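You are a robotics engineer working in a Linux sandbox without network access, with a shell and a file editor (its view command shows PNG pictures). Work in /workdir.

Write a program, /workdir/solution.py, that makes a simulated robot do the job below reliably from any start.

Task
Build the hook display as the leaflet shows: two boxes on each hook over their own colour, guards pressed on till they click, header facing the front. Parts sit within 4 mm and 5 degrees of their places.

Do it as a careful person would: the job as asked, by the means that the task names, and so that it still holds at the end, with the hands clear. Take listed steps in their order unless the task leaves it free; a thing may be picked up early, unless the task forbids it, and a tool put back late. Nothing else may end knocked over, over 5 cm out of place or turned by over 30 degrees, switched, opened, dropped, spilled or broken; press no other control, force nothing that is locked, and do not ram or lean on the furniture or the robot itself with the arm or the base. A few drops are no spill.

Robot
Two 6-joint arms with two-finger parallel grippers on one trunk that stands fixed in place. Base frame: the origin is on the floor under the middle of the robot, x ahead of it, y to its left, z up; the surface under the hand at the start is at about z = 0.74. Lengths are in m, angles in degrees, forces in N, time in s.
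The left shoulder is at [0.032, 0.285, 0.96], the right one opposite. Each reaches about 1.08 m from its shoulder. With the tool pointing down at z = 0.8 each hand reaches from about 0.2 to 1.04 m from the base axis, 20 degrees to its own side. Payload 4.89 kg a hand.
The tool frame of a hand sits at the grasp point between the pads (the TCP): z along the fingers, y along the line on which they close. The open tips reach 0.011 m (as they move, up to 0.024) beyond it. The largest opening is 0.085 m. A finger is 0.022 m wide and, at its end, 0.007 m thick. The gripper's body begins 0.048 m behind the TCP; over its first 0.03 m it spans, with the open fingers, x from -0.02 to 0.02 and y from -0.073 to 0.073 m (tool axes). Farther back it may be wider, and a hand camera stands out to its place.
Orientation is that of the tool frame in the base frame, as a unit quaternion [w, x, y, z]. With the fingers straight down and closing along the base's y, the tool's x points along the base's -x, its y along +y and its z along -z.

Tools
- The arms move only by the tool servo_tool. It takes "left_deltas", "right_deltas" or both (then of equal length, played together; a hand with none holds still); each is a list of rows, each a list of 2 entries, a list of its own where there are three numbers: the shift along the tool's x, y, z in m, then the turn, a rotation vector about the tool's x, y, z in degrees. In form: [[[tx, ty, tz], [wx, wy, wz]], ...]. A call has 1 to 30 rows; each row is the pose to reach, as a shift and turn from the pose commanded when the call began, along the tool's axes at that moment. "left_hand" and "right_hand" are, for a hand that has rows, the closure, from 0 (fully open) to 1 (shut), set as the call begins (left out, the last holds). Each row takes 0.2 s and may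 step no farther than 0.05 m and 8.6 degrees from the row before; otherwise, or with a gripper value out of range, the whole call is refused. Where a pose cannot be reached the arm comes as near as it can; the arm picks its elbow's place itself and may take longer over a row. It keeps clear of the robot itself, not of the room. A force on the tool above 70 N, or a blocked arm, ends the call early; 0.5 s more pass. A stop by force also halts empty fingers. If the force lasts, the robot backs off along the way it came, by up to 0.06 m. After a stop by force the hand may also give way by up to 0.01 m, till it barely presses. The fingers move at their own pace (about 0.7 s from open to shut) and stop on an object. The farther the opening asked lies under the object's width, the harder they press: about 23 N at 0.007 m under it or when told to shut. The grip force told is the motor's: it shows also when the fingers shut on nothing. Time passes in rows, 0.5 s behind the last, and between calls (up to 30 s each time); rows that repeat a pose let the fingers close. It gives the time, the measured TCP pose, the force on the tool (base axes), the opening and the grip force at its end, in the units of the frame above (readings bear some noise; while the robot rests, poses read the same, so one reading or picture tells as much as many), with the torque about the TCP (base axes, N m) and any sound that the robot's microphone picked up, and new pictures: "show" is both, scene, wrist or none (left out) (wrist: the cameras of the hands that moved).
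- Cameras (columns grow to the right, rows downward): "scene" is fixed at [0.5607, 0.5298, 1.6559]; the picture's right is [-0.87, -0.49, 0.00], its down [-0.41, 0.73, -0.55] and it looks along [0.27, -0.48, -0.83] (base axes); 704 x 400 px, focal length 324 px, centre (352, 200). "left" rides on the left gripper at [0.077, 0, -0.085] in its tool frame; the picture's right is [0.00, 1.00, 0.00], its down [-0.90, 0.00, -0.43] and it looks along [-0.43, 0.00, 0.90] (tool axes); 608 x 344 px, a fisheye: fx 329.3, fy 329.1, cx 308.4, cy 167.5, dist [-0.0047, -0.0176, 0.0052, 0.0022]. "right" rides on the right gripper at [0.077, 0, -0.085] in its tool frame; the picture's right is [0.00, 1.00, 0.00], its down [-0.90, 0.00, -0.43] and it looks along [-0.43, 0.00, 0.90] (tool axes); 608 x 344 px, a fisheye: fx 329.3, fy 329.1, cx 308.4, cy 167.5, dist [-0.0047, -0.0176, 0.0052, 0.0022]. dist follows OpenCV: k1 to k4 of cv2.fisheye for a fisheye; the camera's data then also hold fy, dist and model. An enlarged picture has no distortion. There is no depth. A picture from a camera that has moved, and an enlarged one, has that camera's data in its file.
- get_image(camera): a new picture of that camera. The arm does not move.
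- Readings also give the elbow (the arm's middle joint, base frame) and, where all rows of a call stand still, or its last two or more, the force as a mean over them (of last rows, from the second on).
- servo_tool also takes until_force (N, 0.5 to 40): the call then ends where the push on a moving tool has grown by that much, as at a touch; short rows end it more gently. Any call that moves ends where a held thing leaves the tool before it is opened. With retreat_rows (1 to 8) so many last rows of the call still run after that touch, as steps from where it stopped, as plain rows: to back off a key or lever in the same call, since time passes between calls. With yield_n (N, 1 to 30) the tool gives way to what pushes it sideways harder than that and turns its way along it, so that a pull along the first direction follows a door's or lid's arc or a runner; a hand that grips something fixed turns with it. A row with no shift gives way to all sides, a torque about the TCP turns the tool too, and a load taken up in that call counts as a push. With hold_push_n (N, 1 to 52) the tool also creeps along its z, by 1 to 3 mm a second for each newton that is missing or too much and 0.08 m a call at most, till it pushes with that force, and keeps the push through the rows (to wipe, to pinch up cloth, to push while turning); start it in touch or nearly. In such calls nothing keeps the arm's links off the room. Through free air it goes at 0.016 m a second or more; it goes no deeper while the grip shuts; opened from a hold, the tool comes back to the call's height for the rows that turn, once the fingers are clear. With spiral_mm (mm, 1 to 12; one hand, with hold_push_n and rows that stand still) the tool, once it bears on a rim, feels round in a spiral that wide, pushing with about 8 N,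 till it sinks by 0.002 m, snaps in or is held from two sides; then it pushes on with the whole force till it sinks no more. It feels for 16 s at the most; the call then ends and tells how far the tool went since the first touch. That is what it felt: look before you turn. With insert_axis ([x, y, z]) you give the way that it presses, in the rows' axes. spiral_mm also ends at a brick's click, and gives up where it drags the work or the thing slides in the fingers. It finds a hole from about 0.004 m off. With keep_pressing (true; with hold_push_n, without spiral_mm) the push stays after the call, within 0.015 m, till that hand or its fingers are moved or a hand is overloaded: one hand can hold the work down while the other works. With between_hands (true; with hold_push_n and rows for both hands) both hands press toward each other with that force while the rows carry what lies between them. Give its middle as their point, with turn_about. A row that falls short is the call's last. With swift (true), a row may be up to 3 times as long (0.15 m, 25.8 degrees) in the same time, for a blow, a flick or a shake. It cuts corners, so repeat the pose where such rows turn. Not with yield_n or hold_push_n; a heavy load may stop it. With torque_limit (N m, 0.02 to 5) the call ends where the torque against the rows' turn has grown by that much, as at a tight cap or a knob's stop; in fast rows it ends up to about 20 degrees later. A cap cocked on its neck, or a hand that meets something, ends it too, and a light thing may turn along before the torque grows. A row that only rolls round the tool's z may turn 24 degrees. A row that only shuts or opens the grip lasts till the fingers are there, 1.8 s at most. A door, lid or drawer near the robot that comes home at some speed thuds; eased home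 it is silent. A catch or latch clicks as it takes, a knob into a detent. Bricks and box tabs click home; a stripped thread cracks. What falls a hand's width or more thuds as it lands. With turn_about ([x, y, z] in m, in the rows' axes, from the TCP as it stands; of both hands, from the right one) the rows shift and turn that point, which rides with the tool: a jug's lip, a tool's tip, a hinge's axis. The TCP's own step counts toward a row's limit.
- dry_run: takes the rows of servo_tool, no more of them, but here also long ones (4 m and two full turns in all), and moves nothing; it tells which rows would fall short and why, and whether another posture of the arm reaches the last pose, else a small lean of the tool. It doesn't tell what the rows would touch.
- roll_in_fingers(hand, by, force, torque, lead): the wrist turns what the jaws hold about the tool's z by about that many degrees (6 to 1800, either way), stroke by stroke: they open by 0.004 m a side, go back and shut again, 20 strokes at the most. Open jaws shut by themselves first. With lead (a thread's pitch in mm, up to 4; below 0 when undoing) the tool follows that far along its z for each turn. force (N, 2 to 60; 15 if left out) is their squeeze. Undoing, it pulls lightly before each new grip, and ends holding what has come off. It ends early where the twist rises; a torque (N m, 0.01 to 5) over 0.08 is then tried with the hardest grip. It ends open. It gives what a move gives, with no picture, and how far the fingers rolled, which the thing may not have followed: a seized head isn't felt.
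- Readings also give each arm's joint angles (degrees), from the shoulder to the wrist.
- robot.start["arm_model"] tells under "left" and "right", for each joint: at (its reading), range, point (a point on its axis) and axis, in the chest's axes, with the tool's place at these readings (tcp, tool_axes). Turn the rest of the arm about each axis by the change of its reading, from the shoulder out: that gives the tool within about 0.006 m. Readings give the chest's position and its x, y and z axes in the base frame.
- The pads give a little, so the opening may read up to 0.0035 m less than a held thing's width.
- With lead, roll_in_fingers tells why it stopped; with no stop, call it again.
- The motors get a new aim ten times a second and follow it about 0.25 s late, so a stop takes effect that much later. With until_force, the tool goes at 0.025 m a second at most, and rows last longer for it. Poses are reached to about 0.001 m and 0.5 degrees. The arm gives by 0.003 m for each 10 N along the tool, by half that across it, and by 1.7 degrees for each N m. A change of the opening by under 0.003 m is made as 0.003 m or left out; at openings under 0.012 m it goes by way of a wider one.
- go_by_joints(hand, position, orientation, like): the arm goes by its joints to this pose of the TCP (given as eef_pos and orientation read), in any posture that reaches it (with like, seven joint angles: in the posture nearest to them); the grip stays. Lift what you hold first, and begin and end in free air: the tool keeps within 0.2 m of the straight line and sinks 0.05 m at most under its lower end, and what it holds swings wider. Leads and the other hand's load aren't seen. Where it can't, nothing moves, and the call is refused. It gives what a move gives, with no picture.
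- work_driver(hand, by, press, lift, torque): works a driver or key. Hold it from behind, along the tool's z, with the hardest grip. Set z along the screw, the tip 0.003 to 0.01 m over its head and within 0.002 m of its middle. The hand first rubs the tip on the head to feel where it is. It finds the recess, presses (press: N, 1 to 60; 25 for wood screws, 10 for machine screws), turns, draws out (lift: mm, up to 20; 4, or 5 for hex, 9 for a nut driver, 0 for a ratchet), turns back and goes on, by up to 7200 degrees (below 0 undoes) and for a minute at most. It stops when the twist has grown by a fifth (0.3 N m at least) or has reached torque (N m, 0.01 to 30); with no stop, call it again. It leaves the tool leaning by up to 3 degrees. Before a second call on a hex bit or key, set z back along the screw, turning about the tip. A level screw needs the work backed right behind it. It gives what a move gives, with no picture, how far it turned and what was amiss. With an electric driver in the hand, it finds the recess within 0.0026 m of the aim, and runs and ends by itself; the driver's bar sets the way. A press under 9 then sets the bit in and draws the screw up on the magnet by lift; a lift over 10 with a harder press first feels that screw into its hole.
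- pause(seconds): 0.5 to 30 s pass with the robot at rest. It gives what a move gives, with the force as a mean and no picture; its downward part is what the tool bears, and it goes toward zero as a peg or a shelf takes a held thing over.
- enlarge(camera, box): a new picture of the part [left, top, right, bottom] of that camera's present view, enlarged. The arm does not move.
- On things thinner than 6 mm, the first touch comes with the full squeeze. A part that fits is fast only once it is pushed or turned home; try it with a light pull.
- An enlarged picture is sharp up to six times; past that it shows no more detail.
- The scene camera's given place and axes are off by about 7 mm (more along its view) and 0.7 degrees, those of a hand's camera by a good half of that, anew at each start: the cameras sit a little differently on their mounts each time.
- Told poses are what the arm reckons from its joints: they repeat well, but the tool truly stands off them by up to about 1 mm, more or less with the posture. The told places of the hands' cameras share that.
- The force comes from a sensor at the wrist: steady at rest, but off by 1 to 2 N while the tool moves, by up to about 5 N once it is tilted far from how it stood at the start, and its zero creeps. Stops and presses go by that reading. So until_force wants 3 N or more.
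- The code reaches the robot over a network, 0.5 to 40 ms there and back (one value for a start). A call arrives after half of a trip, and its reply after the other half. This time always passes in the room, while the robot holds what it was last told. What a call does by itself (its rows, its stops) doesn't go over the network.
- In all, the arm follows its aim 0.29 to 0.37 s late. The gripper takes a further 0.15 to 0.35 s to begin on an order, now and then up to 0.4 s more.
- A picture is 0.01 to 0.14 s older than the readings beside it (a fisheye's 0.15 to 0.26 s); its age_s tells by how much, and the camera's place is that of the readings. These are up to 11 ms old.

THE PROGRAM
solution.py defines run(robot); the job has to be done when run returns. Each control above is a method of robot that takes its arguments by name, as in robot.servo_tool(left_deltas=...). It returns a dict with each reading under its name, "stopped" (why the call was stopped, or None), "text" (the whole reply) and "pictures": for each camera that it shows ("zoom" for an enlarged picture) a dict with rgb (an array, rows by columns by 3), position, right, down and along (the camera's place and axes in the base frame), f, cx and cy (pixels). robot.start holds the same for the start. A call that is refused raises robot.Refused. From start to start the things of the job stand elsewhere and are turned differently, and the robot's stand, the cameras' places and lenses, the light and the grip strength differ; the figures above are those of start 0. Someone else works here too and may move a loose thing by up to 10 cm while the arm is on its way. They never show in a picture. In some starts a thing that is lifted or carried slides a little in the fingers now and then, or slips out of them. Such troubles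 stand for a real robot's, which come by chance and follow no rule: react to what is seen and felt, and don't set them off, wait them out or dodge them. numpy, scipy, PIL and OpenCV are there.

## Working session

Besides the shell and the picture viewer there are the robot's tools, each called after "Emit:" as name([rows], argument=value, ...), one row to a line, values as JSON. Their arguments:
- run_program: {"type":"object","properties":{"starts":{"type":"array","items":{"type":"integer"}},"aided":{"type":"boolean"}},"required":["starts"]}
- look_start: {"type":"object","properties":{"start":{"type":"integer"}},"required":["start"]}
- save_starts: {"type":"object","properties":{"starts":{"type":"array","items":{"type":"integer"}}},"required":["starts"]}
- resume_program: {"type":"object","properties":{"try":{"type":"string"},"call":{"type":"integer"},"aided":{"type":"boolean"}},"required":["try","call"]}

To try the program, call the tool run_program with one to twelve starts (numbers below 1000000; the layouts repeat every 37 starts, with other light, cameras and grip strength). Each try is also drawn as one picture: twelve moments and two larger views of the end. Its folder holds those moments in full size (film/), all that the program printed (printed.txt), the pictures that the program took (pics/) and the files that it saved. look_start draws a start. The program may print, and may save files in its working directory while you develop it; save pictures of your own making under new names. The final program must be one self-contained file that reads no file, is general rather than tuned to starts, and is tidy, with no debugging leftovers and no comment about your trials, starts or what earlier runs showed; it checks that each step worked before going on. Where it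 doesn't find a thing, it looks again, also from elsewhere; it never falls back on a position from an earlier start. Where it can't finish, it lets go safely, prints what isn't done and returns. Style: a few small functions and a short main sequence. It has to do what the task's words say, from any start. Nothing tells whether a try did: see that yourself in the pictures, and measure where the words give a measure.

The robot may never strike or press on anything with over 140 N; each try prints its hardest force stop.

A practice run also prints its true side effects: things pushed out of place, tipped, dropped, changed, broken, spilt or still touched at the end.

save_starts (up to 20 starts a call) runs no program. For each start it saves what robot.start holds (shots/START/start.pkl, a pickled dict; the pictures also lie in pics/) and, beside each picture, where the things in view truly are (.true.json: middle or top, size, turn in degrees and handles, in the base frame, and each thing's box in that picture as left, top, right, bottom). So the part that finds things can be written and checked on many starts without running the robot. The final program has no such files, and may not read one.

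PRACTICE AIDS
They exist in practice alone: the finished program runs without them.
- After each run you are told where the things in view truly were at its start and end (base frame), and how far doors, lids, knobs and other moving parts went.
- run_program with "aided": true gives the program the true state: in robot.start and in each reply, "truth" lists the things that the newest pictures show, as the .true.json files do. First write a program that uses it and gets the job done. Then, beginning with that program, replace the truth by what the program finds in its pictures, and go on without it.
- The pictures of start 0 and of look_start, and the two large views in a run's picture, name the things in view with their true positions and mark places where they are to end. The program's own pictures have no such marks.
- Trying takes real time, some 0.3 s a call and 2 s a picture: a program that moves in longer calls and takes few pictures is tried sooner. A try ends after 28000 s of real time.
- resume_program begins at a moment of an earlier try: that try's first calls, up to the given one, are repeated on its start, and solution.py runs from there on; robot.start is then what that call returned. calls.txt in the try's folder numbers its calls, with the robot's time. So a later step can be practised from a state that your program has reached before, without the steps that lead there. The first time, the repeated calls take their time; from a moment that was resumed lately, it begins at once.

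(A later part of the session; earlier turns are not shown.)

```bash
cd /workdir && cat src/c_parts.py src/d_vision.py
```

```text
# ---------------------------------------------------------------- the parts

def slab(*limits, bevel=0):
    """The corners of a cuboid given in millimetres, with its edges bevelled if asked."""
    insets = bevel * np.kron(1 - np.eye(3), [1, -1]) if bevel else np.zeros((1, 6))
    return corners([block(*(limits + inset)) for inset in insets])


def lathe(*rings):
    """A round solid about z from (height, radius) rings in millimetres."""
    angles = np.radians(np.arange(10, 360, 20))
    return np.array([(r * np.cos(a), r * np.sin(a), z) for z, r in rings for a in angles]) * MM


def rectangle(width, height):
    return np.array([(-width, -height, 0), (width, -height, 0), (width, height, 0), (-width, height, 0)]) * MM / 2


class Kind:
    """The shape of a part: convex solids for collisions, and points along its edges for finding it in pictures.

    marks are printed or cut outlines, each a pose whose z is the face's normal and a polygon in that pose.
    downs are the directions that can point down when it lies on the table; twins is its symmetry about z.
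    least is the share of its edges that pictures must show for it to count as seen.
    """

    def __init__(self, name, colour, solids, marks=(), spacing=6, downs=(-Z,), twins=1, least=0.45):
        self.name, self.colour, self.spacing, self.least = name, colour, spacing * MM, least
        self.twins = turn(Z, np.arange(twins) * 360 / twins)
        self.cuboids = np.array([block(*np.stack([s.min(0), s.max(0)], 1).ravel() / MM) for s in solids])
        self.hull = ConvexHull(np.concatenate(solids))
        self.centre = (self.hull.min_bound + self.hull.max_bound) / 2
        self.postures = [self.standing(down) for down in downs]
        edges = [edge + (part,) for part, solid in enumerate(solids) for edge in self.edges_of(solid)]
        for T, polygon in marks:
            outline = apply(T, polygon)
            edges += [(a, b, T[:3, 2], T[:3, 2], True, -1) for a, b in zip(outline, np.roll(outline, 1, 0))]
        samples = [(a + (b - a) * (k + 0.5) / count, unit(b - a), (m, n), sharp, part) for a, b, m, n, sharp, part in edges
                   for count in [max(1, int(norm(b - a) / self.spacing))] for k in range(count)]
        samples = [s for s in samples if not self.covered(s[0], s[2], s[4])]
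        order = np.random.default_rng(0).permutation(len(samples))
        self.points, self.tangents, self.normals, self.sharp, self.part = (np.array(c)[order] for c in zip(*samples))

    @staticmethod
    def edges_of(solid):
        hull = ConvexHull(solid)
        for i, (face, neighbours) in enumerate(zip(hull.simplices, hull.neighbors)):
            for k, j in enumerate(neighbours):
                m, n = hull.equations[[i, j], :3]
                if i < j and m @ n < 0.999:
                    yield (*solid[np.delete(face, k)], m, n, m @ n < 0.6)

    def covered(self, point, normals, part):
        """Whether another solid of this part joins on at an edge point."""
        probes = point + 0.3 * MM * np.array([normals[0] - normals[1] / 2, normals[1] - normals[0] / 2])
        inside = np.abs(apply(inv(self.cuboids), probes)).max(-1).min(-1) < 1
        return part >= 0 and np.delete(inside, part).any()

    def showing(self, eye, samples):
        """Which edge samples are outlines or creases for an eye, or a stack of eyes, in the part's frame."""
        normals = self.normals[samples]
        first, second = (eye @ n.T > (n * self.points[samples]).sum(-1) for n in (normals[:, 0], normals[:, 1]))
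        return (first != second) | (first & second & self.sharp[samples])

    def standing(self, down):
        """The pose in which the part lies on the plane z = 0 with about this direction pointing down."""
        face = self.hull.equations[np.argmax(self.hull.equations[:, :3] @ down)]
        axis = np.cross(face[:3], -Z)
        T = pose(rotvec=unit(axis if norm(axis) > 1e-6 else Y) * np.arccos(np.clip(-face[2], -1, 1)))
        T[:3, 3] = -apply(T, self.centre) * [1, 1, 0] - face[3] * Z
        return T


def on_faces(half_thickness, y, z):
    """Poses for marks on a part's front and back face; their x is the part's y or -y, their y is up."""
    return [turn(Z, a) @ shift(half_thickness, y, z) @ turn(Z, 90) @ turn(X, 90) for a in (0, 180)]


def box_kind(colour):
    hole = np.array([(-7, 0, 0), (7, 0, 0), (7, 7, 0), (0, 13.5, 0), (-7, 7, 0)]) * MM
    tab = np.concatenate([slab(-1.25, 1.25, -22, 22, 70, 90), slab(-1.25, 1.25, -18, 18, 70, 94)])
    return Kind(colour + ' box', colour, [slab(-11, 11, -25, 25, 0, 70), tab],
                [(T, rectangle(42.5, 25.5)) for T in on_faces(11, 0, 51.2)] + [(T, hole) for T in on_faces(1.25, 0, 75)],
                downs=(-Z, X, Y), twins=2)


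HOOK_PLACES = (76, 0, -76)
LABELS = [shift(-58.2, y, 16.7) for y in HOOK_PLACES]
ROD_TIP = np.array([-84.5, 0, -31]) * MM
BOXES = {colour: box_kind(colour) for colour in ('teal', 'yellow', 'red')}
FOOT = Kind('foot', 'dark', [slab(-78, 78, -128, 128, 0, 16, bevel=1.6), slab(29, 51, -122, 122, 16, 46)],
            [(T, rectangle(28.4, 62.5)) for T in LABELS], spacing=8)
PANEL = Kind('panel', 'any', [slab(-3, 3, -114, 114, 0, 157)]
             + [slab(-3, 3, s * a, s * b, 157, 165) for s in (1, -1) for a, b in ((10.7, 65.3), (86.7, 114))]
             + [slab(-3, 3, s * 25, s * 51, 165, 179) for s in (1, -1)],
             [(T, rectangle(3.6, 3.6)) for column in range(12) for row in range(7)
              for T in on_faces(3, 18.43 * (column - 5.5), 145.4 - 18 * row)], downs=(X,), twins=2)
HOOK = Kind('hook', 'any', [slab(-6.5, -3.5, -10, 10, -39, -3), slab(-6.5, 6.5, -10, 10, -3, 0), slab(3.5, 6.5, -10, 10, -22, -3),
                            apply(shift(z=-31) @ turn(Y, -90), lathe((6.5, 2.5), (82, 2.5), (84.5, 1)))],
            spacing=4, downs=(-Z - 0.1 * X, Y - 0.1 * X, -Y - 0.1 * X, X - 0.6 * Z, X, Z - 0.3 * X), least=0.55)
GUARD = Kind('guard', 'orange', [lathe((0, 9), (17.5, 9), (20, 7))],
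             [(turn(X, 180), lathe((0, 4.2))[::2])], spacing=4, downs=(-Z, X, Z), twins=24)
HEADER = Kind('header', 'blue', [slab(-9, 9, -110, 110, 0, 18),
                                 np.concatenate([slab(-2, 2, -110, 110, 18, 50), slab(-2, 2, -104, 104, 18, 56)])],
              spacing=8, downs=(-Z, X + 0.2 * Z), twins=2)
HOLDER = Kind('panel holder', 'wood', [slab(-30, 30, -125, 125, 0, 26)], spacing=8, twins=2, least=0.5)
REST = Kind('hook rest', 'wood', [slab(-29, 29, -75, 75, 0, 8), slab(8, 14, -75, 75, 8, 56)])
LEAFLET = Kind('leaflet', 'any', [slab(0, 3, -210, 210, 0, 297)], spacing=12)


class Thing:
    """A part and where it is believed to be."""

    def __init__(self, kind, place):
        self.kind, self.pose = kind, place
        self.on_display = self.dropped = False

    def cuboids(self):
        return self.pose @ self.kind.cuboids

    def centre(self):
        return apply(self.pose, self.kind.centre)

    def centred(self):
        """The part's own axes at its centre."""
        return self.pose @ pose(self.kind.centre)

    def outline(self):
        """A few points spread over the part's edges."""
        return apply(self.pose, self.kind.points[self.kind.part >= 0][:40])


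# ---------------------------------------------------------------- seeing

#            hue (degrees), saturation, brightness
COLOURS = {'red': ((-18, 11), (0.38, 1), (0.1, 1)), 'orange': ((15, 30), (0.58, 1), (0.2, 1)),
           'wood': ((26, 40), (0.3, 0.62), (0.15, 1)), 'yellow': ((38, 56), (0.5, 1), (0.15, 1)),
           'teal': ((170, 199), (0.33, 1), (0.1, 1)), 'blue': ((208, 228), (0.46, 1), (0.08, 1)),
           'dark': ((-30, 330), (0, 0.5), (0, 0.48)), 'any': ((-30, 330), (0, 1), (0, 1))}
DIRECTIONS = 12


def sample(image, pixels):
    """Interpolated values of an image at an (n, m, 2) array of pixel positions."""
    return cv2.remap(image, pixels.astype(np.float32), None, cv2.INTER_LINEAR)


def white_balance(rgb):
    """Gains that take out a camera's colour cast, from a picture that shows mostly the pale table."""
    pale = (rgb[..., 1] > np.median(rgb[..., 1])) & (rgb.min(2) > 0.7 * rgb.max(2))
    table = np.median(rgb[pale], axis=0)
    return (np.array([1, 1, 0.925]) * table[1] / table).astype(np.float32)


class View:
    """A picture from a hand's camera, with its edges and colours."""

    def __init__(self, picture, arm, robot_body):
        self.arm = arm
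        self.robot_body = robot_body[norm(robot_body[:, :3, 3] - picture['position'], axis=1) > 0.045]
        self.f, self.middle = picture['f'], np.array([picture['cx'], picture['cy']]) - 0.5
        self.told = camera_pose(picture)
        rgb = cv2.GaussianBlur(np.asarray(picture['rgb'], np.float32) / 255, (0, 0), 0.9)
        if arm.white_balance is None:
            arm.white_balance = white_balance(rgb)
        rgb = np.minimum(rgb * arm.white_balance, 1)
        self.size = np.array(rgb.shape[1::-1])
        self.hsv = cv2.cvtColor(rgb, cv2.COLOR_RGB2HSV)
        self.hsv[..., 0] = (self.hsv[..., 0] + 30) % 360 - 30
        self.lab = cv2.cvtColor(rgb, cv2.COLOR_RGB2LAB)
        dx, dy = (cv2.Sobel(self.lab, cv2.CV_32F, *order, scale=1 / 8) for order in ((1, 0), (0, 1)))
        xx, xy, yy = (dx * dx).sum(2), (dx * dy).sum(2), (dy * dy).sum(2)
        angle = np.arctan2(2 * xy, xx - yy) / 2
        strength = np.sqrt((xx + yy + np.hypot(xx - yy, 2 * xy)) / 2)
        self.noise = max(0.2, float(np.percentile(strength, 40)))
        slopes = [(100 * strength * f(angle)).astype(np.int16) for f in (np.cos, np.sin)]
        self.edges = cv2.Canny(*slopes, 250 * self.noise, 450 * self.noise, L2gradient=True) > 0
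        self.edge_direction = (angle / np.pi + 0.5) * DIRECTIONS
        self.distances = {}

    def camera(self, mount_error=None):
        error = self.arm.mount_error if mount_error is None else mount_error
        return self.told @ pose(error[:3], error[3:])

    def project(self, points, mount_error=None):
        """Pixel positions of points, and the size of a pixel at each of them."""
        local = apply(inv(self.camera(mount_error)), points)
        scale = np.maximum(local[..., 2], 0.01) / self.f
        return local[..., :2] / scale[..., None] + self.middle, scale

    def sees(self, points, cuboids):
        """Which points are in the picture and hidden neither by the robot nor by the cuboids."""
        pixels, _ = self.project(points)
        seen = np.all((pixels > 3) & (pixels < self.size - 4), axis=1)
        seen[seen] = ~behind(self.camera()[:3, 3], points[seen], np.concatenate([self.robot_body, cuboids])).any(0)
        return seen

    def mask(self, colour):
        return cv2.inRange(self.hsv, *np.array(COLOURS[colour], float).T).astype(np.float32) / 255

    def edge_distances(self, colour):
        """For each direction, every pixel's distance to the nearest such edge beside that colour."""
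        if colour not in self.distances:
            near = cv2.dilate(cv2.medianBlur(self.mask(colour), 3), np.ones((5, 5))) > 0
            maps = []
            for k in range(DIRECTIONS):
                aligned = np.abs((self.edge_direction - k + DIRECTIONS / 2) % DIRECTIONS - DIRECTIONS / 2) < 1.2
                maps.append(cv2.distanceTransform((~(self.edges & near & aligned)).astype(np.uint8), cv2.DIST_L2, 3))
            self.distances[colour] = np.minimum(maps, 255).astype(np.uint8)
        return self.distances[colour]


def visible_samples(kind, place, view, others):
    """The edge samples of a part that this view shows."""
    eye = apply(inv(place), view.camera()[:3, 3])
    samples = np.flatnonzero(kind.showing(eye, slice(None)))
    own = behind(eye, kind.points[samples], kind.cuboids) & (np.arange(len(kind.cuboids))[:, None] != kind.part[samples])
    samples = samples[~own.any(0)]
    return samples[view.sees(apply(place, kind.points[samples]), others)]


def likeness(kind, places, sights, width):
    """For each candidate pose, the share of the part's edges that the pictures show, to within width."""
    hits, total = np.zeros(len(places)), np.zeros(len(places))
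    for view, samples in sights:
        local = (inv(view.camera()) @ places).astype(np.float32)
        points = apply(local, kind.points[samples].astype(np.float32))
        tangents = kind.tangents[samples].astype(np.float32) @ local[:, :3, :3].swapaxes(1, 2)
        depth = np.maximum(points[..., 2], 0.01)
        x, y = points[..., 0] / depth, points[..., 1] / depth
        angle = np.arctan2(tangents[..., 1] - y * tangents[..., 2], tangents[..., 0] - x * tangents[..., 2])
        u, v = (np.rint(c * view.f + m).astype(int) for c, m in zip((x, y), view.middle))
        shown = kind.showing(inv(local)[:, :3, 3], samples) & (u >= 0) & (u < view.size[0]) & (v >= 0) & (v < view.size[1])
        direction = np.rint(angle * (DIRECTIONS / np.pi)).astype(int) % DIRECTIONS
        distance = view.edge_distances(kind.colour)[direction, v * shown, u * shown]
        hits += (shown * np.maximum(0, 1 - (distance / (width * view.f / depth + 1.5)) ** 2)).sum(1)
        total += shown.sum(1)
    return hits / (total + 3)


def nudged(place, steps, frame):
    """The pose after small shifts along the axes of a frame and turns about them."""
    return frame @ pose(steps[..., :3], steps[..., 3:]) @ inv(frame) @ place


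def freedom(x=0.0, y=0.0, z=0.0, about_x=0.0, about_y=0.0, about_z=0.0):
    """How far a pose may be off, in millimetres and degrees."""
    return np.concatenate([np.array([x, y, z]) * MM, np.radians([about_x, about_y, about_z])]) + 1e-6


def search(kind, place, views, others, spread, frame, tries=300):
    """The step from this pose that fits the pictures best, by a shrinking random search."""
    rng = np.random.default_rng(1)
    mean, covariance = np.zeros(6), np.diag(spread ** 2)
    for width in np.geomspace(max(1.5 * MM, 0.7 * spread[:3].max()), 0.8 * MM, 4):
        now = nudged(place, mean, frame)
        sights = [(view, visible_samples(kind, now, view, others)[:110]) for view in views]
        for _ in range(2):
            steps = np.vstack([mean, rng.multivariate_normal(mean, covariance, tries)])
            scores = likeness(kind, nudged(place, steps, frame), sights, width) - 0.004 * ((steps / spread) ** 2).sum(1)
            best = steps[np.argsort(-scores)[:tries // 15]]
            mean, covariance = best[:3].mean(0), 0.25 * covariance + 0.9 * np.cov(best.T)
    return mean


def matches(kind, place, view, others, reach):
    """Pairs the part's visible edge samples with the nearest strong edges across them in the picture."""
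    samples = visible_samples(kind, place, view, others)
    if len(samples) < 3:
        return None
    points = kind.points[samples]
    pixels, scale = view.project(apply(place, points))
    along = unit(view.project(apply(place, points + MM * kind.tangents[samples]))[0] - pixels)
    across = along[:, ::-1] * [1, -1]
    offsets = np.linspace(-1, 1, 25) * (reach / scale[:, None] + 2)
    line = pixels[:, None] + offsets[..., None] * across[:, None]
    slope = norm(sum(sample(view.lab, line + (0.7 * across + t * along)[:, None])
                     - sample(view.lab, line - (0.7 * across - t * along)[:, None]) for t in (-1, 0, 1)), axis=-1) / 4.2
    peaks = (slope[:, 1:-1] > slope[:, :-2]) & (slope[:, 1:-1] >= slope[:, 2:]) & (slope[:, 1:-1] > 2.5 * view.noise)
    rank = peaks * np.sqrt(slope[:, 1:-1]) * np.exp(-1.2 * np.linspace(-1, 1, 25)[1:-1] ** 2)
    rows = np.flatnonzero(peaks.any(1))
    best = rank[rows].argmax(1) + 1
    left, top, right = (slope[rows, best + k] for k in (-1, 0, 1))
    offset = offsets[rows, best] + (offsets[rows, 1] - offsets[rows, 0]) * (right - left) / (2 * (2 * top - left - right))
    weight = across[rows] / np.hypot(0.6, 0.25 * MM / scale[rows, None])
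    return view, points[rows], pixels[rows] + offset[:, None] * across[rows], weight


def misfit(pairs, place, mount_error=None):
    """Robust residuals of matched edge samples."""
    view, points, pixels, weight = pairs
    error = ((view.project(apply(place, points), mount_error)[0] - pixels) * weight).sum(1)
    return 0.5 * np.sign(error) * np.sqrt(np.log1p(error ** 2))


def refine(kind, place, views, others, spread, frame, step=0.0):
    """Fits a pose to the edges with sub-pixel precision, starting with a step that makes it nearly right."""
    step = step / spread
    for reach in (1.6 * MM, 0.9 * MM):
        now = nudged(place, step * spread, frame)
        found = [pairs for view in views if (pairs := matches(kind, now, view, others, reach))]
        step = least_squares(lambda s: np.concatenate(
            [s] + [misfit(pairs, nudged(place, s * spread, frame)) for pairs in found]), step, max_nfev=12).x
    return nudged(place, step * spread, frame)


def quality(kind, place, views, others):
    """The share of the part's visible edges that are found just where they should be."""
    sights = [(view, visible_samples(kind, place, view, others)) for view in views]
    return likeness(kind, place[None], sights, 0.8 * MM)[0]


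def fit(kind, place, views, others, spread, frame=None):
    """The best pose near this one and its quality. The spread is about the part's centre, or in the given frame."""
    frame = pose(apply(place, kind.centre)) if frame is None else frame
    place = refine(kind, place, views, others, spread, frame, search(kind, place, views, others, spread, frame))
    return place, quality(kind, place, views, others)


def calibrate(arms, foot, views, others):
    """Fits the foot's pose and how each hand's camera sits on its mount to pictures of the foot."""
    spread = np.concatenate([freedom(30, 30, about_z=10)] + [freedom(4, 4, 6, 0.4, 0.4, 0.4)] * len(arms))
    start, found = foot.pose, []

    def unpack(values):
        steps = (values * spread).reshape(-1, 6)
        return nudged(start, steps[0], start), dict(zip(arms, steps[1:]))

    def residuals(values):
        place, errors = unpack(values)
        return np.concatenate([values] + [misfit(pairs, place, errors[pairs[0].arm]) for pairs in found])

    for view in views:
        seen, score = fit(FOOT, start, [view], others, freedom(7, 7, 6, 0.5, 0.5, 1))
        if score > 0.4:
            found.append(matches(FOOT, seen, view, others, MM))
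    values = least_squares(residuals, np.concatenate([np.zeros(6)] + [arm.mount_error for arm in arms]) / spread).x
    foot.pose, errors = unpack(values)
    for arm in arms:
        arm.mount_error = errors[arm]
    return len(found)


ON_TABLE = freedom(5, 5, about_z=7)
ASKEW = freedom(5, 5, 5, 9, 9, 9)


def promising(kind, spots, views, others):
    """The spots that show the part's colour, or edges if it has none, in most of the views that see them."""
    def signs(view):
        if kind.colour == 'any':
            return cv2.dilate(view.edges.astype(np.float32), np.ones((29, 29)))
        return cv2.dilate(cv2.medianBlur(view.mask(kind.colour), 3), np.ones((9, 9)))

    hits = np.array([sample(signs(view), view.project(spots)[0][None])[0] > 0.5 for view in views])
    chosen = np.flatnonzero(hits.any(0))
    seen = np.array([view.sees(spots[chosen], others) for view in views])
    return chosen[(hits[:, chosen] & seen).sum(0) > 0.6 * seen.sum(0) + 0.3]


def guesses(kind, spots, views, others, postures, yaws):
    """Poses on the spots that roughly fit the pictures, the best first and no two alike."""
    found = []
    for posture in postures:
        chosen = spots[promising(kind, spots + apply(posture, kind.centre), views, others)]
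        upright = abs(posture[2, 2]) > 0.99
        turns = turn(Z, [yaw for yaw in yaws if not upright or yaw < 360 / len(kind.twins)]) @ posture
        for cell in np.unique(chosen[:, :2] // 0.08, axis=0):
            near = chosen[np.all(chosen[:, :2] // 0.08 == cell, axis=1)]
            centres = near + apply(posture, kind.centre)
            sights = [(view, np.arange(min(150, len(kind.points)))) for view in views
                      if view.sees(centres, others).mean() > 0.4]
            places = (pose(near)[:, None] @ turns).reshape(-1, 4, 4)
            scores = likeness(kind, places, sights, 5 * MM) * len(sights) / (len(sights) + 0.2)
            found += [(scores[i], places[i]) for i in np.argsort(-scores)[:40]]
    best = []
    for score, place in sorted(found, key=lambda item: -item[0]):
        if len(best) < 12 and not any(alike(kind, place, other, 0.02, 25) for other in best):
            best.append(place)
    return best


def alike(kind, A, B, distance, angle):
    """Whether two poses of a part are within a distance and an angle of each other, allowing for its symmetry."""
    if norm(apply(A, kind.centre) - apply(B, kind.centre)) > distance:
        return False
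    return np.degrees(norm(rotvec_of(inv(A) @ B @ kind.twins), axis=1).min()) < angle + 180 / 24 * (len(kind.twins) > 2)


def find(kind, spots, views, others, count=1, postures=None, yaws=range(0, 360, 12), spreads=(ON_TABLE,)):
    """Up to count things of a kind that lie on the spots, the surest first. Each further spread has to fit better."""
    rough = guesses(kind, spots, views, others, postures or kind.postures, yaws)
    fitted = [(place, score - 0.1 * rank) for rank, spread in enumerate(spreads) for guess in rough[:3 + 3 * count]
              for place, score in [fit(kind, guess, views, others, spread)]]
    found = []
    for place, score in sorted(fitted, key=lambda item: -item[1]):
        if len(found) < count and score > kind.least and clearance(place @ kind.cuboids, others) > -5 * MM:
            found.append(Thing(kind, place))
            others = np.concatenate([others, place @ kind.cuboids])
    return found


def spots_in(frame, x0, x1, y0, y1, step=6):
    """A grid of points on the table, with limits in millimetres from a frame."""
    x, y = np.meshgrid(np.arange(x0, x1, step), np.arange(y0, y1, step))
    return apply(frame, np.stack([x.ravel(), y.ravel(), np.zeros(x.size)], 1) * MM)
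```

```bash
cd /workdir && cat src/e_world.py
```

```text
# ---------------------------------------------------------------- the workplace

NOTHING = np.zeros((0, 4, 4))
ARM_MARGIN = 0.012
UNSEEN = np.array([block(500, 1500, -1500, 1500, 600, 945), block(1050, 1500, -400, 600, 600, 1060)])
TABLE_AND_WALL = [block(-200, 500, -600, 600, -60, -8), block(500, 700, -1400, 1200, -60, 900)]
SIDE_BENCH_AND_SHELVES = [block(-1200, 500, -1400, -590, -700, 15), block(-1200, 0, -1400, -760, 0, 330),
                          block(-900, 500, 850, 1200, -700, 900)]
ROOM = np.array(TABLE_AND_WALL + SIDE_BENCH_AND_SHELVES)
LEAFLET_STAND = block(-8, 25, -230, 230, -10, 320)
VIEWPOINTS = np.array(list(itertools.product(range(-180, 180, 15), (10, 22, 34, 46, 58, 70), (0, 180))))


def viewpoint(distance, azimuth, tilt, roll):
    """The pose of a camera that looks down at the origin, tilted toward an azimuth, past the tips of its fingers."""
    sight = turn(Z, azimuth) @ turn(Y, -tilt) @ POINT_DOWN @ turn(Z, roll)
    return sight @ pose(-distance * Z) @ turn(Y, -10) @ turn(Z, 90)


class World:
    """The two arms, and the things on the table as far as they are known."""

    def __init__(self, robot):
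        self.robot = robot
        self.arms = [Arm(robot, name) for name in ('left', 'right')]
        self.arms[0].other, self.arms[1].other = self.arms[::-1]
        self.things, self.lost = [], []
        self.failures, self.dice = collections.Counter(), np.random.default_rng(0)
        self.far_directions = itertools.cycle([((10, 22), (58, 31), (-25, 35)), ((-60, 30), (100, 30), (25, 46))])
        self.close_directions = itertools.cycle([((10, 22), (70, 46)), ((-40, 34), (110, 34)), ((30, 58), (160, 22))])
        self.furniture = UNSEEN
        self.table = pose([0.85, -0.1, TABLE])

    def all(self, kind):
        return [thing for thing in self.things if thing.kind is kind]

    def solids(self, *left_out):
        return np.concatenate([NOTHING] + [thing.cuboids() for thing in self.things if thing not in left_out])

    def obstacles(self, *left_out):
        return np.concatenate([self.furniture, self.solids(*left_out)])

    def ground(self, points):
        """The height of the table below each of the points, or of the foot's or a stand's plate where that covers it."""
        plates = np.array([thing.cuboids()[0] for thing in self.things if thing.kind in (FOOT, HOLDER, REST)])
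        over = np.abs(apply(inv(plates), points)[..., :2]).max(-1) < 1
        return TABLE + (over * 2 * plates[:, 2, 2, None]).max(0)

    def in_the_way(self, arm):
        """The other arm, with a margin round it."""
        return widened(arm.other.body(), ARM_MARGIN)

    def route(self, arm, goal):
        load = arm.grasp @ arm.held.kind.cuboids if arm.held else None
        obstacles = np.concatenate([self.obstacles(arm.held), self.in_the_way(arm)])
        return arm.route(arm.aim, goal, arm.gap, obstacles, load)

    def set_gap(self, arm, gap):
        """Opens or shuts empty fingers, provided that they have room for it where they are."""
        rooms = (arm.room(arm.aim, g, self.obstacles(), reserve=0) for g in np.linspace(gap, arm.gap, 3, endpoint=False))
        if abs(arm.gap - gap) > 2 * MM and min(rooms) > 4 * MM:
            arm.set_gap(gap)

    def move(self, arm, goal, onward=()):
        """Takes an arm to a pose, after parking the other arm if that blocks the way there or onward."""
        clear = arm.room_along([goal, *onward], WIDEST, self.in_the_way(arm)) > -0.002
        way = clear and self.route(arm, goal)
        if not way and not arm.other.held:
            self.park(arm.other)
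            way = self.route(arm, goal)
        if not way:
            raise Trouble(f'the {arm.name} arm has no free way')
        arm.go(way)

    def park(self, arm):
        """Takes an empty hand home. If it is hemmed in or stretched to its limit, it first feels its way out of that."""
        for _ in range(4):
            if way := self.route(arm, arm.home):
                return arm.go(way)
            back = shift(z=20) @ arm.aim @ shift(z=-25)
            arm.follow([between(arm.aim, arm.home, 0.1) if arm.joints(back) is None else back], step=0.005, until_force=8)
        raise Trouble(f'the {arm.name} arm has no free way back')

    def picture(self, arm, points=None):
        """A picture from where the arm stands, enlarged to the points if there are any."""
        centre, half = np.array([304, 130]), 240
        if points is not None:
            local = apply(inv(arm.tool @ arm.mount), points)
            radius = norm(local[:, :2], axis=1, keepdims=True) + 1e-9
            pixels = arm.lens['f'] * np.arctan2(radius, local[:, 2:]) * local[:, :2] / radius + [arm.lens['cx'], arm.lens['cy']]
            centre = np.clip((pixels.min(0) + pixels.max(0)) / 2, [150, 40], [458, 304])
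            half = np.clip(np.abs(pixels - centre).max() + 20, 70, 240)
        box = np.clip([centre - [half, 40], centre + [half, 40]], 0, [608, 344]).astype(int)
        picture = self.robot.enlarge(camera=arm.name, box=box.ravel().tolist())['pictures']['zoom']
        return View(dict(picture, position=apply(arm.tool, CAMERA_PLACE)), arm, np.concatenate([a.body() for a in self.arms]))

    def aim_camera(self, arm, points, hiding, distance, inward, tilt, roll=0, keep_off=NOTHING):
        """Brings a camera to where it sees the points, as nearly as it can from the direction asked. Tells whether it could."""
        target = (points.min(0) + points.max(0)) / 2
        cameras = pose(target) @ viewpoint(distance, *VIEWPOINTS.T)
        tools = cameras @ inv(arm.mount)
        hiding = np.concatenate([hiding, arm.other.body()])
        hidden = np.repeat([behind(T[:3, 3], points, hiding).any(0).mean() for T in cameras[::2]], 2)
        off = norm(cameras[:, :3, 3] - target - viewpoint(distance, -arm.side * inward, tilt, roll)[:3, 3], axis=1) / distance
        costs = off + 2 * hidden + 0.5 * (VIEWPOINTS[:, 2] != roll)
        obstacles = np.concatenate([self.obstacles(), self.in_the_way(arm), keep_off])
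        self.set_gap(arm, 0)
        free = (T for T in tools[np.argsort(costs)] if arm.room(T, arm.gap, obstacles) > 0.018)
        for T in itertools.islice(free, 6):
            if way := self.route(arm, T):
                arm.go(way)
                self.set_gap(arm, 0)
                return True
        return False

    def look_round(self, points, distance, directions):
        """Pictures of the points from each hand in turn, as far as it gets there."""
        views = []
        for arm in self.arms[::-1]:
            self.park(arm.other)
            views += [self.picture(arm, points) for direction in directions
                      if self.aim_camera(arm, points, self.solids(), distance, *direction)]
        return views

    def relocate(self, thing, place):
        """Notes a thing's new pose. What is built on the foot or the panel moves with it."""
        if thing.on_display and thing.kind in (FOOT, PANEL):
            for rider in self.things:
                if rider.on_display and rider is not thing and rider.kind is not FOOT:
                    rider.pose = place @ inv(thing.pose) @ rider.pose
        thing.pose = place

    def known_at(self, kind, place, *left_out):
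        """Whether a thing of this kind is already known to be at this pose."""
        return any(alike(kind, place, other.pose, 0.016, 180) for other in self.all(kind) if other not in left_out)

    def refit(self, thing, views, spread, frame=None, least=None):
        """Fits a thing to the pictures, and tells whether it is there."""
        place, score = fit(thing.kind, thing.pose, views, self.solids(thing), spread, frame)
        there = score > (least or thing.kind.least) and not self.known_at(thing.kind, place, thing)
        if there:
            self.relocate(thing, place)
        return there

    def find_near(self, kind, seeds, views, spread, margin=0.0):
        """A new thing of this kind, at the pose near any of the seeds that fits the pictures best; or None."""
        fitted = [fit(kind, seed, views, self.solids(), spread) for seed in seeds if not self.known_at(kind, seed)]
        place, score = max((item for item in fitted if not self.known_at(kind, item[0])), key=lambda item: item[1], default=(None, 0))
        if score > kind.least + margin:
            self.things.append(Thing(kind, place))
            return self.things[-1]
        return None

    def forget(self, thing):
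        self.things.remove(thing)
        self.lost.append(thing)

    def lacks(self, kind):
        """How many parts of a kind are not accounted for."""
        return STOCK[kind] - len(self.all(kind))

    def missing(self, view, *left_out):
        """The things on the table that should show plainly in a picture and do not."""
        gone = []
        for thing in self.things:
            if thing not in left_out and thing.kind.colour != 'any' and (thing.kind is FOOT or not thing.on_display):
                samples = visible_samples(thing.kind, thing.pose, view, self.solids(thing))
                plain = len(samples) > 0.25 * len(thing.kind.points)
                if plain and likeness(thing.kind, thing.pose[None], [(view, samples)], 2.5 * MM)[0] < 0.3:
                    gone.append(thing)
        return gone


# ---------------------------------------------------------------- taking stock

STOCK = {HOLDER: 1, REST: 1, PANEL: 1, HEADER: 1, **{kind: 2 for kind in BOXES.values()}, GUARD: 3, HOOK: 3}
SEATS = {PANEL: (HOLDER, [shift(z=6)] + [shift(0, 10 * end, 17) @ turn(X, 5 * end) for end in (1, -1)]),
         HOOK: (REST, [shift(11, y, 59) for y in np.linspace(-62.5, 62.5, 11)])}
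IN_A_SEAT = freedom(2.5, 3, 1, 2, 2, 2)


def overviews(world):
    """Pictures of each half of the table, from well above anything that may stand on it."""
    views, directions = [], next(world.far_directions)
    for arm in world.arms:
        world.park(arm.other)
        half = apply(world.table, np.array([[0.03, 0.21 * arm.side, 0]]))
        views += [world.picture(arm) for direction in directions
                  if world.aim_camera(arm, half, NOTHING, 0.45, *direction, keep_off=UNSEEN[:1])]
    return views


def find_foot(world):
    """Looks for the foot, which gives the table's frame."""
    left, right = world.arms
    for arm, inward, tilt in ((right, 10, 25), (left, 25, 25), (right, 50, 35), (left, 60, 35)):
        world.park(arm.other)
        world.aim_camera(arm, world.table[None, :3, 3], NOTHING, 0.45, inward, tilt)
        spots = spots_in(world.table, -170, 170, -250, 250, 8)
        for foot in find(FOOT, spots, [world.picture(arm)], NOTHING, yaws=range(-10, 11, 5)):
            world.table = pose(foot.pose[:3, 3])
            foot.on_display = True
            world.things.append(foot)
            return foot
    raise Trouble('the foot is not to be seen')


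def find_leaflet(world, views):
    spots = spots_in(world.table, 160, 400, -300, 400, 8)
    for leaflet in find(LEAFLET, spots, views, world.solids(), postures=[turn(Y, 30)], yaws=(-6, 0, 6)):
        world.furniture = np.concatenate([world.table @ ROOM, [leaflet.pose @ LEAFLET_STAND]])
        return
    world.furniture = np.concatenate([world.table @ ROOM, [world.table @ block(210, 500, -200, 450, 0, 290)]])


def find_in_seats(world, kind, views):
    """Looks for the panel in its holder, where one end may be riding up, or for hooks along their rest."""
    stand, seats = SEATS[kind]
    seeds = [holder.pose @ seat for holder in world.all(stand) for seat in seats]
    for _ in range(world.lacks(kind)):
        world.find_near(kind, seeds, views, IN_A_SEAT)


def turn_print_forward(world, header, views):
    """Sets the header's frame so that its printed face is the front."""
    band = np.array([(0, y, z) for y in range(-95, 96, 3) for z in range(30, 49, 3)]) * MM
    evidence = 0.0
    for view in views:
        eye = apply(inv(header.pose), view.camera()[:3, 3])
        points = apply(header.pose, band + np.sign(eye[0]) * 2 * MM * X)
        points = points[view.sees(points, world.solids(header))]
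        if len(points) > 0.3 * len(band) and abs(unit(eye)[0]) > 0.2:
            lightness = sample(view.lab, view.project(points)[0][None])[0, :, 0]
            pale = np.mean(lightness > np.percentile(lightness, 20) + 12)
            evidence -= eye[0] / norm(eye) * len(points) / len(band) * np.clip(pale - 0.1, -0.1, 0.1)
    if evidence < 0:
        header.pose = header.pose @ turn(Z, 180)
    return evidence


def find_parts(world, views, spots, spreads=(ON_TABLE,)):
    """Searches these spots of the table for whatever is lacking."""
    for kind in STOCK:
        if kind in SEATS:
            find_in_seats(world, kind, views)
        if world.lacks(kind):
            raised = np.column_stack([spots[:, :2], world.ground(spots)])
            found = find(kind, raised, views, world.solids(), world.lacks(kind), spreads=spreads)
            world.things += found
            if kind is HEADER and found:
                turn_print_forward(world, found[0], views)


def label_colours(foot, views):
    """The colour of the label under each hook."""
    frame = np.concatenate([rectangle(25.5, 59.5) * [1, share, 1] for share in np.linspace(0, 1, 8)])

    def shown(colour, label):
        return sum(sample(view.mask(colour), view.project(apply(foot.pose @ label, frame))[0][None]).sum() for view in views)

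    table = {(colour, i): shown(colour, label) for colour in BOXES for i, label in enumerate(LABELS)}
    return max(itertools.permutations(BOXES), key=lambda order: sum(table[colour, i] for i, colour in enumerate(order)))


def whole_table(world):
    return spots_in(world.table, -200, 330, -560, 560)


def survey(world):
    """Finds everything, calibrates the hands' cameras on the foot and reads its labels."""
    foot = find_foot(world)
    views = overviews(world)
    calibrate(world.arms, foot, views, NOTHING)
    find_leaflet(world, views)
    find_parts(world, views, whole_table(world))
    labels = apply(foot.pose, slab(-78, -20, -128, 128, 16, 17))
    close_ups = world.look_round(labels, 0.24, ((25, 35), (60, 35), (40, 15, 180)))
    calibrate(world.arms, foot, views + close_ups, world.solids(foot))
    for thing in world.things:
        if thing is not foot:
            world.refit(thing, views, freedom(2, 2, about_z=1.5))
    return foot, label_colours(foot, close_ups)


def check_things(world, views):
    """Follows the foot if it has moved, and forgets the loose things that are not where they were."""
    foot, display = world.all(FOOT)[0], [thing for thing in world.things if thing.on_display]
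    if not world.refit(foot, views, ON_TABLE, least=0.7):
        spots = spots_in(foot.pose, -130, 130, -130, 130, 8)
        for found in find(FOOT, spots, views, world.solids(*display), yaws=range(-45, 46, 5)):
            world.relocate(foot, found.pose)
    for thing in [thing for thing in world.things if thing not in display]:
        if thing.dropped or not world.refit(thing, views, ON_TABLE):
            world.forget(thing)


def search_table(world, views):
    """Searches for whatever is lacking: all over the table, and from nearby where it was last known to be."""
    find_parts(world, views, whole_table(world))
    for thing in world.lost[::-1]:
        if world.lacks(thing.kind):
            below = pose([*thing.centre()[:2], TABLE])
            area = spots_in(below, -130, 131, -130, 131, 52)
            nearby = world.look_round(area, 0.3, next(world.close_directions))
            find_parts(world, nearby or views, spots_in(below, -150, 150, -150, 150), (ON_TABLE, ASKEW))
    world.lost = [thing for thing in world.lost if world.lacks(thing.kind)]
```

```bash
cd /workdir && cat src/f_grips.py
```

```text
# ---------------------------------------------------------------- choosing grips

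@dataclasses.dataclass(eq=False)
class Grip:
    """A way to hold a part: the tool's pose in the part's frame once it is held, and as it arrives to take it."""
    held: np.ndarray
    taken: np.ndarray
    width: float
    opening: float
    cover: float
    cost: float


Plan = collections.namedtuple('Plan', 'cost arm thing start grip take grasp twin')
HOVER, RETREAT = shift(z=-70), shift(z=-55)
SAFE = 0.7 * MM
EASY, AWKWARD, RISKY = 4, 10, 20
YAWS = (0, 180, 45, -45, 90, -90, 135, -135)


def grips(point, across, width, opening, depth, leans, aside=0, banks=(0,), skews=(0,), cost=0.0):
    """Tool poses in a part's frame that close on a point (millimetres), with the fingers closing along across.

    The tool leans from straight above by each of the leans, the first being the best, and the point lies depth ahead
    of the TCP. A bank turns it round a rod. With a skew it arrives out of line, and the part tips into line as it closes.
    """
    found = []
    for (rank, lean), roll, bank, skew in itertools.product(enumerate(leans), (0, 180), banks, skews):
        frame = shift(*point) @ turn(Z, 90 * (across is X)) @ turn(X, bank)
        tool = turn(Y, -lean) @ POINT_DOWN @ shift(-aside, 0, -depth) @ turn(Z, roll)
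        found.append(Grip(frame @ tool, frame @ turn(X, skew) @ tool, width * MM, (opening + abs(skew) // 2) * MM,
                          fingertip(width * MM) - depth * MM, cost + 0.15 * rank + abs(bank) / 40 + abs(skew) / 12 + 0.4 * (roll and across is Y)))
    return found


def box_grips():
    """By the sides, the faces or the tab; and spare ones for a box that lies among other things."""
    yield from grips((-3, 0, 54), Y, 50, 68, 12, (35, 45, 25, 55, 65))
    yield from grips((-3, 0, 54), Y, 50, 60, 12, (35, 45, 25), cost=1)
    yield from grips((0, 0, 56), X, 22, 40, 12, (0, 25, -25, 50, -50, 70, -70), cost=2)
    yield from grips((0, 0, 83), Y, 44, 56, 16, (20, 30, 10, 40), cost=2.5)
    for z, side in itertools.product((54, 35, 16), (1, -1)):
        yield from grips((-3 * side, 0, z), Y, 50, 60, 14, side * np.array([90, 70, 110, 130]), cost=5)
        yield from grips((0, -14 * side, z), X, 22, 34, 14, side * np.array([90, 50, 70, 110, 130]), cost=5)


def hook_grips():
    """By the rod; and by the saddle or the rod's end for a hook that lies on the table."""
    yield from grips((-34, 0, -31), Y, 5, 22, 14, (25, 40, 10, 55, 75), banks=range(-160, 181, 20))
    for side in (1, -1):
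        yield from grips((0, -4 * side, -6), X, 13, 28, 17, side * np.array([45, 30, 60, 10, 80]), cost=2)
        yield from grips((0, -4 * side, -15), X, 13, 24, 17, side * np.array([135, 120, 150, 100]), cost=3)
    yield from grips((-5, 0, -32), Y, 20, 32, 16, (135, 160, 180, -160, -135), cost=4)
    for x in (-34, -65):
        yield from grips((x, 0, -31), Y, 5, 16, 18, (0, 20, -20, 40), banks=(0, 75, -75, 90, -90, 105, -105, 135, -135, 180), cost=2)


def header_grips():
    """By the sign's faces; and by the rail for a header that lies flat."""
    for y in (0, 40, -40, 80, -80):
        yield from grips((0, y, 43), X, 4, 28, 12, (25, -25, 0, 45, -45, 62, -62), skews=(0, 14, -14, 26, -26, 38, -38), cost=abs(y) / 80)
    for y, side in itertools.product((45, -45, 75, -75, 0), (1, -1)):
        for depth, leans, skews in ((18.3, (0,), (0, 12, -12)), (20.5, (20, -20), (0,)), (15.5, (0,), (26, -26))):
            yield from grips((9 * side, y, 9), X, 18, 32, depth, leans, banks=(90 * side,), skews=skews, cost=3)


GRIPS = {PANEL: [grip for y in (-38, 38) for grip in grips((3, y, 165), Y, 26, 44, 13.5, (45, 55, 35, 65, 75), aside=12.2)],
         GUARD: grips((0, 0, 12), Y, 18, 40, 19, (-30, -45, -20, -60, -75)) + grips((0, 0, 7), Y, 18, 34, 20, (-135, -150, -110), cost=2),
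         HOOK: list(hook_grips()), HEADER: list(header_grips()), **dict.fromkeys(BOXES.values(), list(box_grips()))}
BACKSTOPS = {kind: [grip for point in points for grip in grips(point, Y, 0, 0, 11, (12, 20, 28, 36), 12.3, (0, 15, -15, 30, -30))]
             for kind, points in ((HOOK, [(6.5, 0, 0)]), (PANEL, [(3, 38, 179), (3, -38, 179)]))}


def tightness(room):
    return (4 * MM / room) ** 2


def alternatives(kind):
    """The turns after which a part is just as before. The header's two faces differ."""
    return kind.twins[:1] if kind is HEADER else kind.twins


def takes(world, arm, thing, grip, obstacles):
    """The ways in which an arm can come to hold a thing by a grip, as (cost, tool pose, grip as it turns out).

    Where the fingers would scrape the ground, they hold the thing that much higher up.
    """
    found = []
    for twin in alternatives(thing.kind):
        T = thing.pose @ twin @ grip.taken
        if T[2, 2] > -0.2 or arm.joints(T) is None:
            continue
        fingers = corners(T @ np.concatenate([hand_cuboids(gap)[:12] for gap in (grip.width, grip.opening)]))
        rise = max(0, (world.ground(fingers) + 1.5 * MM - fingers[:, 2]).max())
        change = pose(rise * T[2, :3])
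        if -change[2, 3] > max(0, grip.cover - 3 * MM) or norm(change[:2, 3]) > 6 * MM:
            continue
        T = T @ change
        room = min(arm.room_along([T, T @ HOVER], grip.opening, obstacles), arm.room(T, grip.width, obstacles))
        if room > SAFE and clearance(T @ hand_cuboids(grip.opening), thing.cuboids()) > 0:
            found.append((tightness(room) + 100 * rise, T, dataclasses.replace(grip, held=grip.held @ change) if rise else grip))
    return found


def deliveries(arm, kind, grip, way, obstacles):
    """The ways in which an arm can take a part along these poses and let go, as (cost, twin, last tool pose)."""
    found = []
    for twin in alternatives(kind):
        tools = [T @ twin @ grip.held for T in way[::-1]]
        if tools[0][2, 2] < 0.1 and (room := arm.room_along([tools[0], tools[0] @ RETREAT], letting_go(grip), obstacles)) > SAFE:
            room = min(room, arm.room_along(tools, grip.width, obstacles))
            if room > SAFE:
                found.append((tightness(room), twin, tools[0]))
    return found


def letting_go(grip):
    return grip.width + 11 * MM


def choices(world, kind):
    """Every grip on a kind of part with either arm, the best first."""
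    return list(itertools.product(sorted(GRIPS[kind], key=lambda grip: grip.cost), world.arms))


def best_plan(world, things, way, among=None, holder=NOTHING):
    """The best way to pick up one of the things and take it along these poses, or None.

    Things near the display go first, since it hems them in as it grows.
    """
    best, kind = None, things[0].kind
    round_the_place = world.obstacles(*things[:len(things) == 1])
    ends = functools.cache(lambda arm, grip: deliveries(arm, kind, grip, way, round_the_place))
    distances = [norm(thing.centre()[:2] - way[-1][:2, 3]) for thing in things]
    for grip, arm in choices(world, kind) if among is None else among:
        if best and best.cost < grip.cost + 0.8:
            break
        for thing, distance in zip(things, distances) if ends(arm, grip) else ():
            for cost, T, actual in takes(world, arm, thing, grip, np.concatenate([world.obstacles(thing), holder])):
                for more, twin, end in ends(arm, actual):
                    turning, reaching_across = np.abs(arm.joints(T) - arm.joints(end)).sum(), abs(T[1, 3] - arm.base[1])
                    total = grip.cost + cost + more + 0.3 * turning + 2 * reaching_across + 6 * (distance - min(distances))
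                    total += 2 * max(0, world.failures[arm, grip] - 1)
                    if not best or total < best.cost:
                        best = Plan(total, arm, thing, thing.pose, grip, T, inv(actual.held), twin)
    return best


def ranked_spots(world, thing):
    """Places on the table, those first that leave room for a thing and the hand within easy reach."""
    spots = spots_in(world.table, -110, 160, -480, 420, 30)
    reach = norm(thing.kind.hull.max_bound - thing.kind.centre) + 0.06
    obstacles = world.solids(thing)
    room = np.array([clearance(pose(spot)[None] @ block(-1, 1, -1, 1, 0, 200), obstacles, reach) for spot in spots])
    return spots[np.argsort(-20 * room + norm(spots - thing.centre(), axis=1) + 3 * np.maximum(0, spots[:, 0] - 0.82))]


def free_spots(world, thing):
    """The best few places to set a thing down, well apart."""
    chosen = []
    for spot in ranked_spots(world, thing):
        if len(chosen) < 4 and all(norm(spot - other) > 0.12 for other in chosen):
            chosen.append(spot)
    return chosen


def lowering(place):
    return [shift(z=25) @ place, place]


def resting_places(world, thing):
    """Poses in which a thing could be set down on the table."""
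    for spot, posture, yaw in itertools.product(free_spots(world, thing), thing.kind.postures, YAWS):
        place = pose(spot) @ turn(Z, yaw) @ posture
        if clearance(place @ thing.kind.cuboids, world.solids(thing)) > 0.012:
            yield place


def usable_choices(world, thing, way):
    """The grips and arms that can lift a thing as it lies, and those that can take it along these poses."""
    obstacles, every = world.obstacles(thing), choices(world, thing.kind)
    return ([(grip, arm) for grip, arm in every if takes(world, arm, thing, grip, obstacles)],
            [(grip, arm) for grip, arm in every if deliveries(arm, thing.kind, grip, way, obstacles)])


def plan_from(world, thing, place, *arguments):
    """The best plan for a thing if it stood at this pose."""
    now, thing.pose = thing.pose, place
    plan = best_plan(world, [thing], *arguments)
    thing.pose = now
    return plan


def staging(world, thing, way):
    """A plan to set a thing down so that it can be taken anew, and where; or None. If no one move helps, any change will do."""
    lifting, delivering = usable_choices(world, thing, way)
    options = []
    for place in resting_places(world, thing):
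        if plan := best_plan(world, [thing], lowering(place), lifting):
            onward = plan_from(world, thing, place, way, delivering)
            turned_over = norm(place[2, :3] - thing.pose[2, :3]) > 0.3
            options.append((min(onward.cost if onward else np.inf, RISKY + world.dice.random() - turned_over), plan, place))
            if options[-1][0] < AWKWARD:
                break
    return min(options, key=lambda option: option[0])[1:] if options else None


def handover(world, thing, way):
    """A plan to hold a thing up, where, and a plan for the other hand to take it from there along these poses; or None."""
    lifting, delivering = usable_choices(world, thing, way)
    spots = sorted(free_spots(world, thing) + [apply(world.table, np.array([0, y, 0.02])) for y in (0.26, -0.26)], key=lambda p: abs(p[1]))
    for height, spot, tilt, yaw in itertools.product((0.1, 0.2), spots, (45, -45, 20, -20), YAWS):
        place = pose(spot + height * Z) @ turn(Z, yaw) @ turn(Y, tilt)
        if clearance(place @ thing.kind.cuboids, world.obstacles(thing)) > 0.02 and (first := best_plan(world, [thing], [place], lifting)):
            holder = widened(first.arm.shape(place @ inv(first.grasp), WIDEST), 2 * ARM_MARGIN)
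            second = plan_from(world, thing, place, way, [choice for choice in delivering if choice[1] is not first.arm], holder)
            if second and second.cost < AWKWARD:
                return first, place, second
    return None


def top_points(thing):
    """The middle of a thing's highest face, and points near that face's edges and corners."""
    cuboid = max(thing.cuboids(), key=lambda cuboid: cuboid[2, 3] + np.abs(cuboid[2, :3]).sum())
    half = norm(cuboid[:3, :3], axis=0)
    up = np.argmax(np.abs(cuboid[2, :3]) / half)
    local = np.array(list(itertools.product((-1, 0, 1), repeat=3))) * np.maximum(0, 1 - 0.016 / half)
    local[:, up] = np.sign(cuboid[2, up])
    return apply(cuboid, np.unique(local, axis=0))


def dragging(world, thing):
    """An arm, a pose in which its fingertips bear on a thing, and a shift that drags the thing into the open; or None."""
    obstacles, points = world.obstacles(thing), top_points(thing)
    touches = [(point, arm, T) for lean in range(0, 61, 15) for point in points for arm in world.arms
               for yaw, roll in itertools.product(range(-90, 91, 30), (0, 180))
               for T in [pose(point) @ turn(Z, yaw) @ turn(Y, -lean) @ POINT_DOWN @ shift(8 * (lean > 0), 0, -24) @ turn(Z, roll)]
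               if arm.room_along([T, shift(z=12) @ T, shift(z=12) @ T @ RETREAT], 0, obstacles) > 3 * MM]
    for brushing, spot in itertools.product((0, 0.012), ranked_spots(world, thing)):
        pull = (spot - thing.centre()) * [1, 1, 0]
        swept = pose(np.linspace(0.2 * pull, pull, 12) + 3 * MM * Z)[:, None] @ thing.cuboids()
        if norm(pull) > 0.05 and clearance(swept.reshape(-1, 4, 4), obstacles) > -brushing:
            for point, arm, T in touches:
                leading = (point - thing.centre()) @ unit(pull) > -0.01
                if leading and arm.room_along([T, pose(pull) @ T, pose(pull + 0.03 * Z) @ T], 0, obstacles) > 3 * MM:
                    return arm, T, pull
    return None
```

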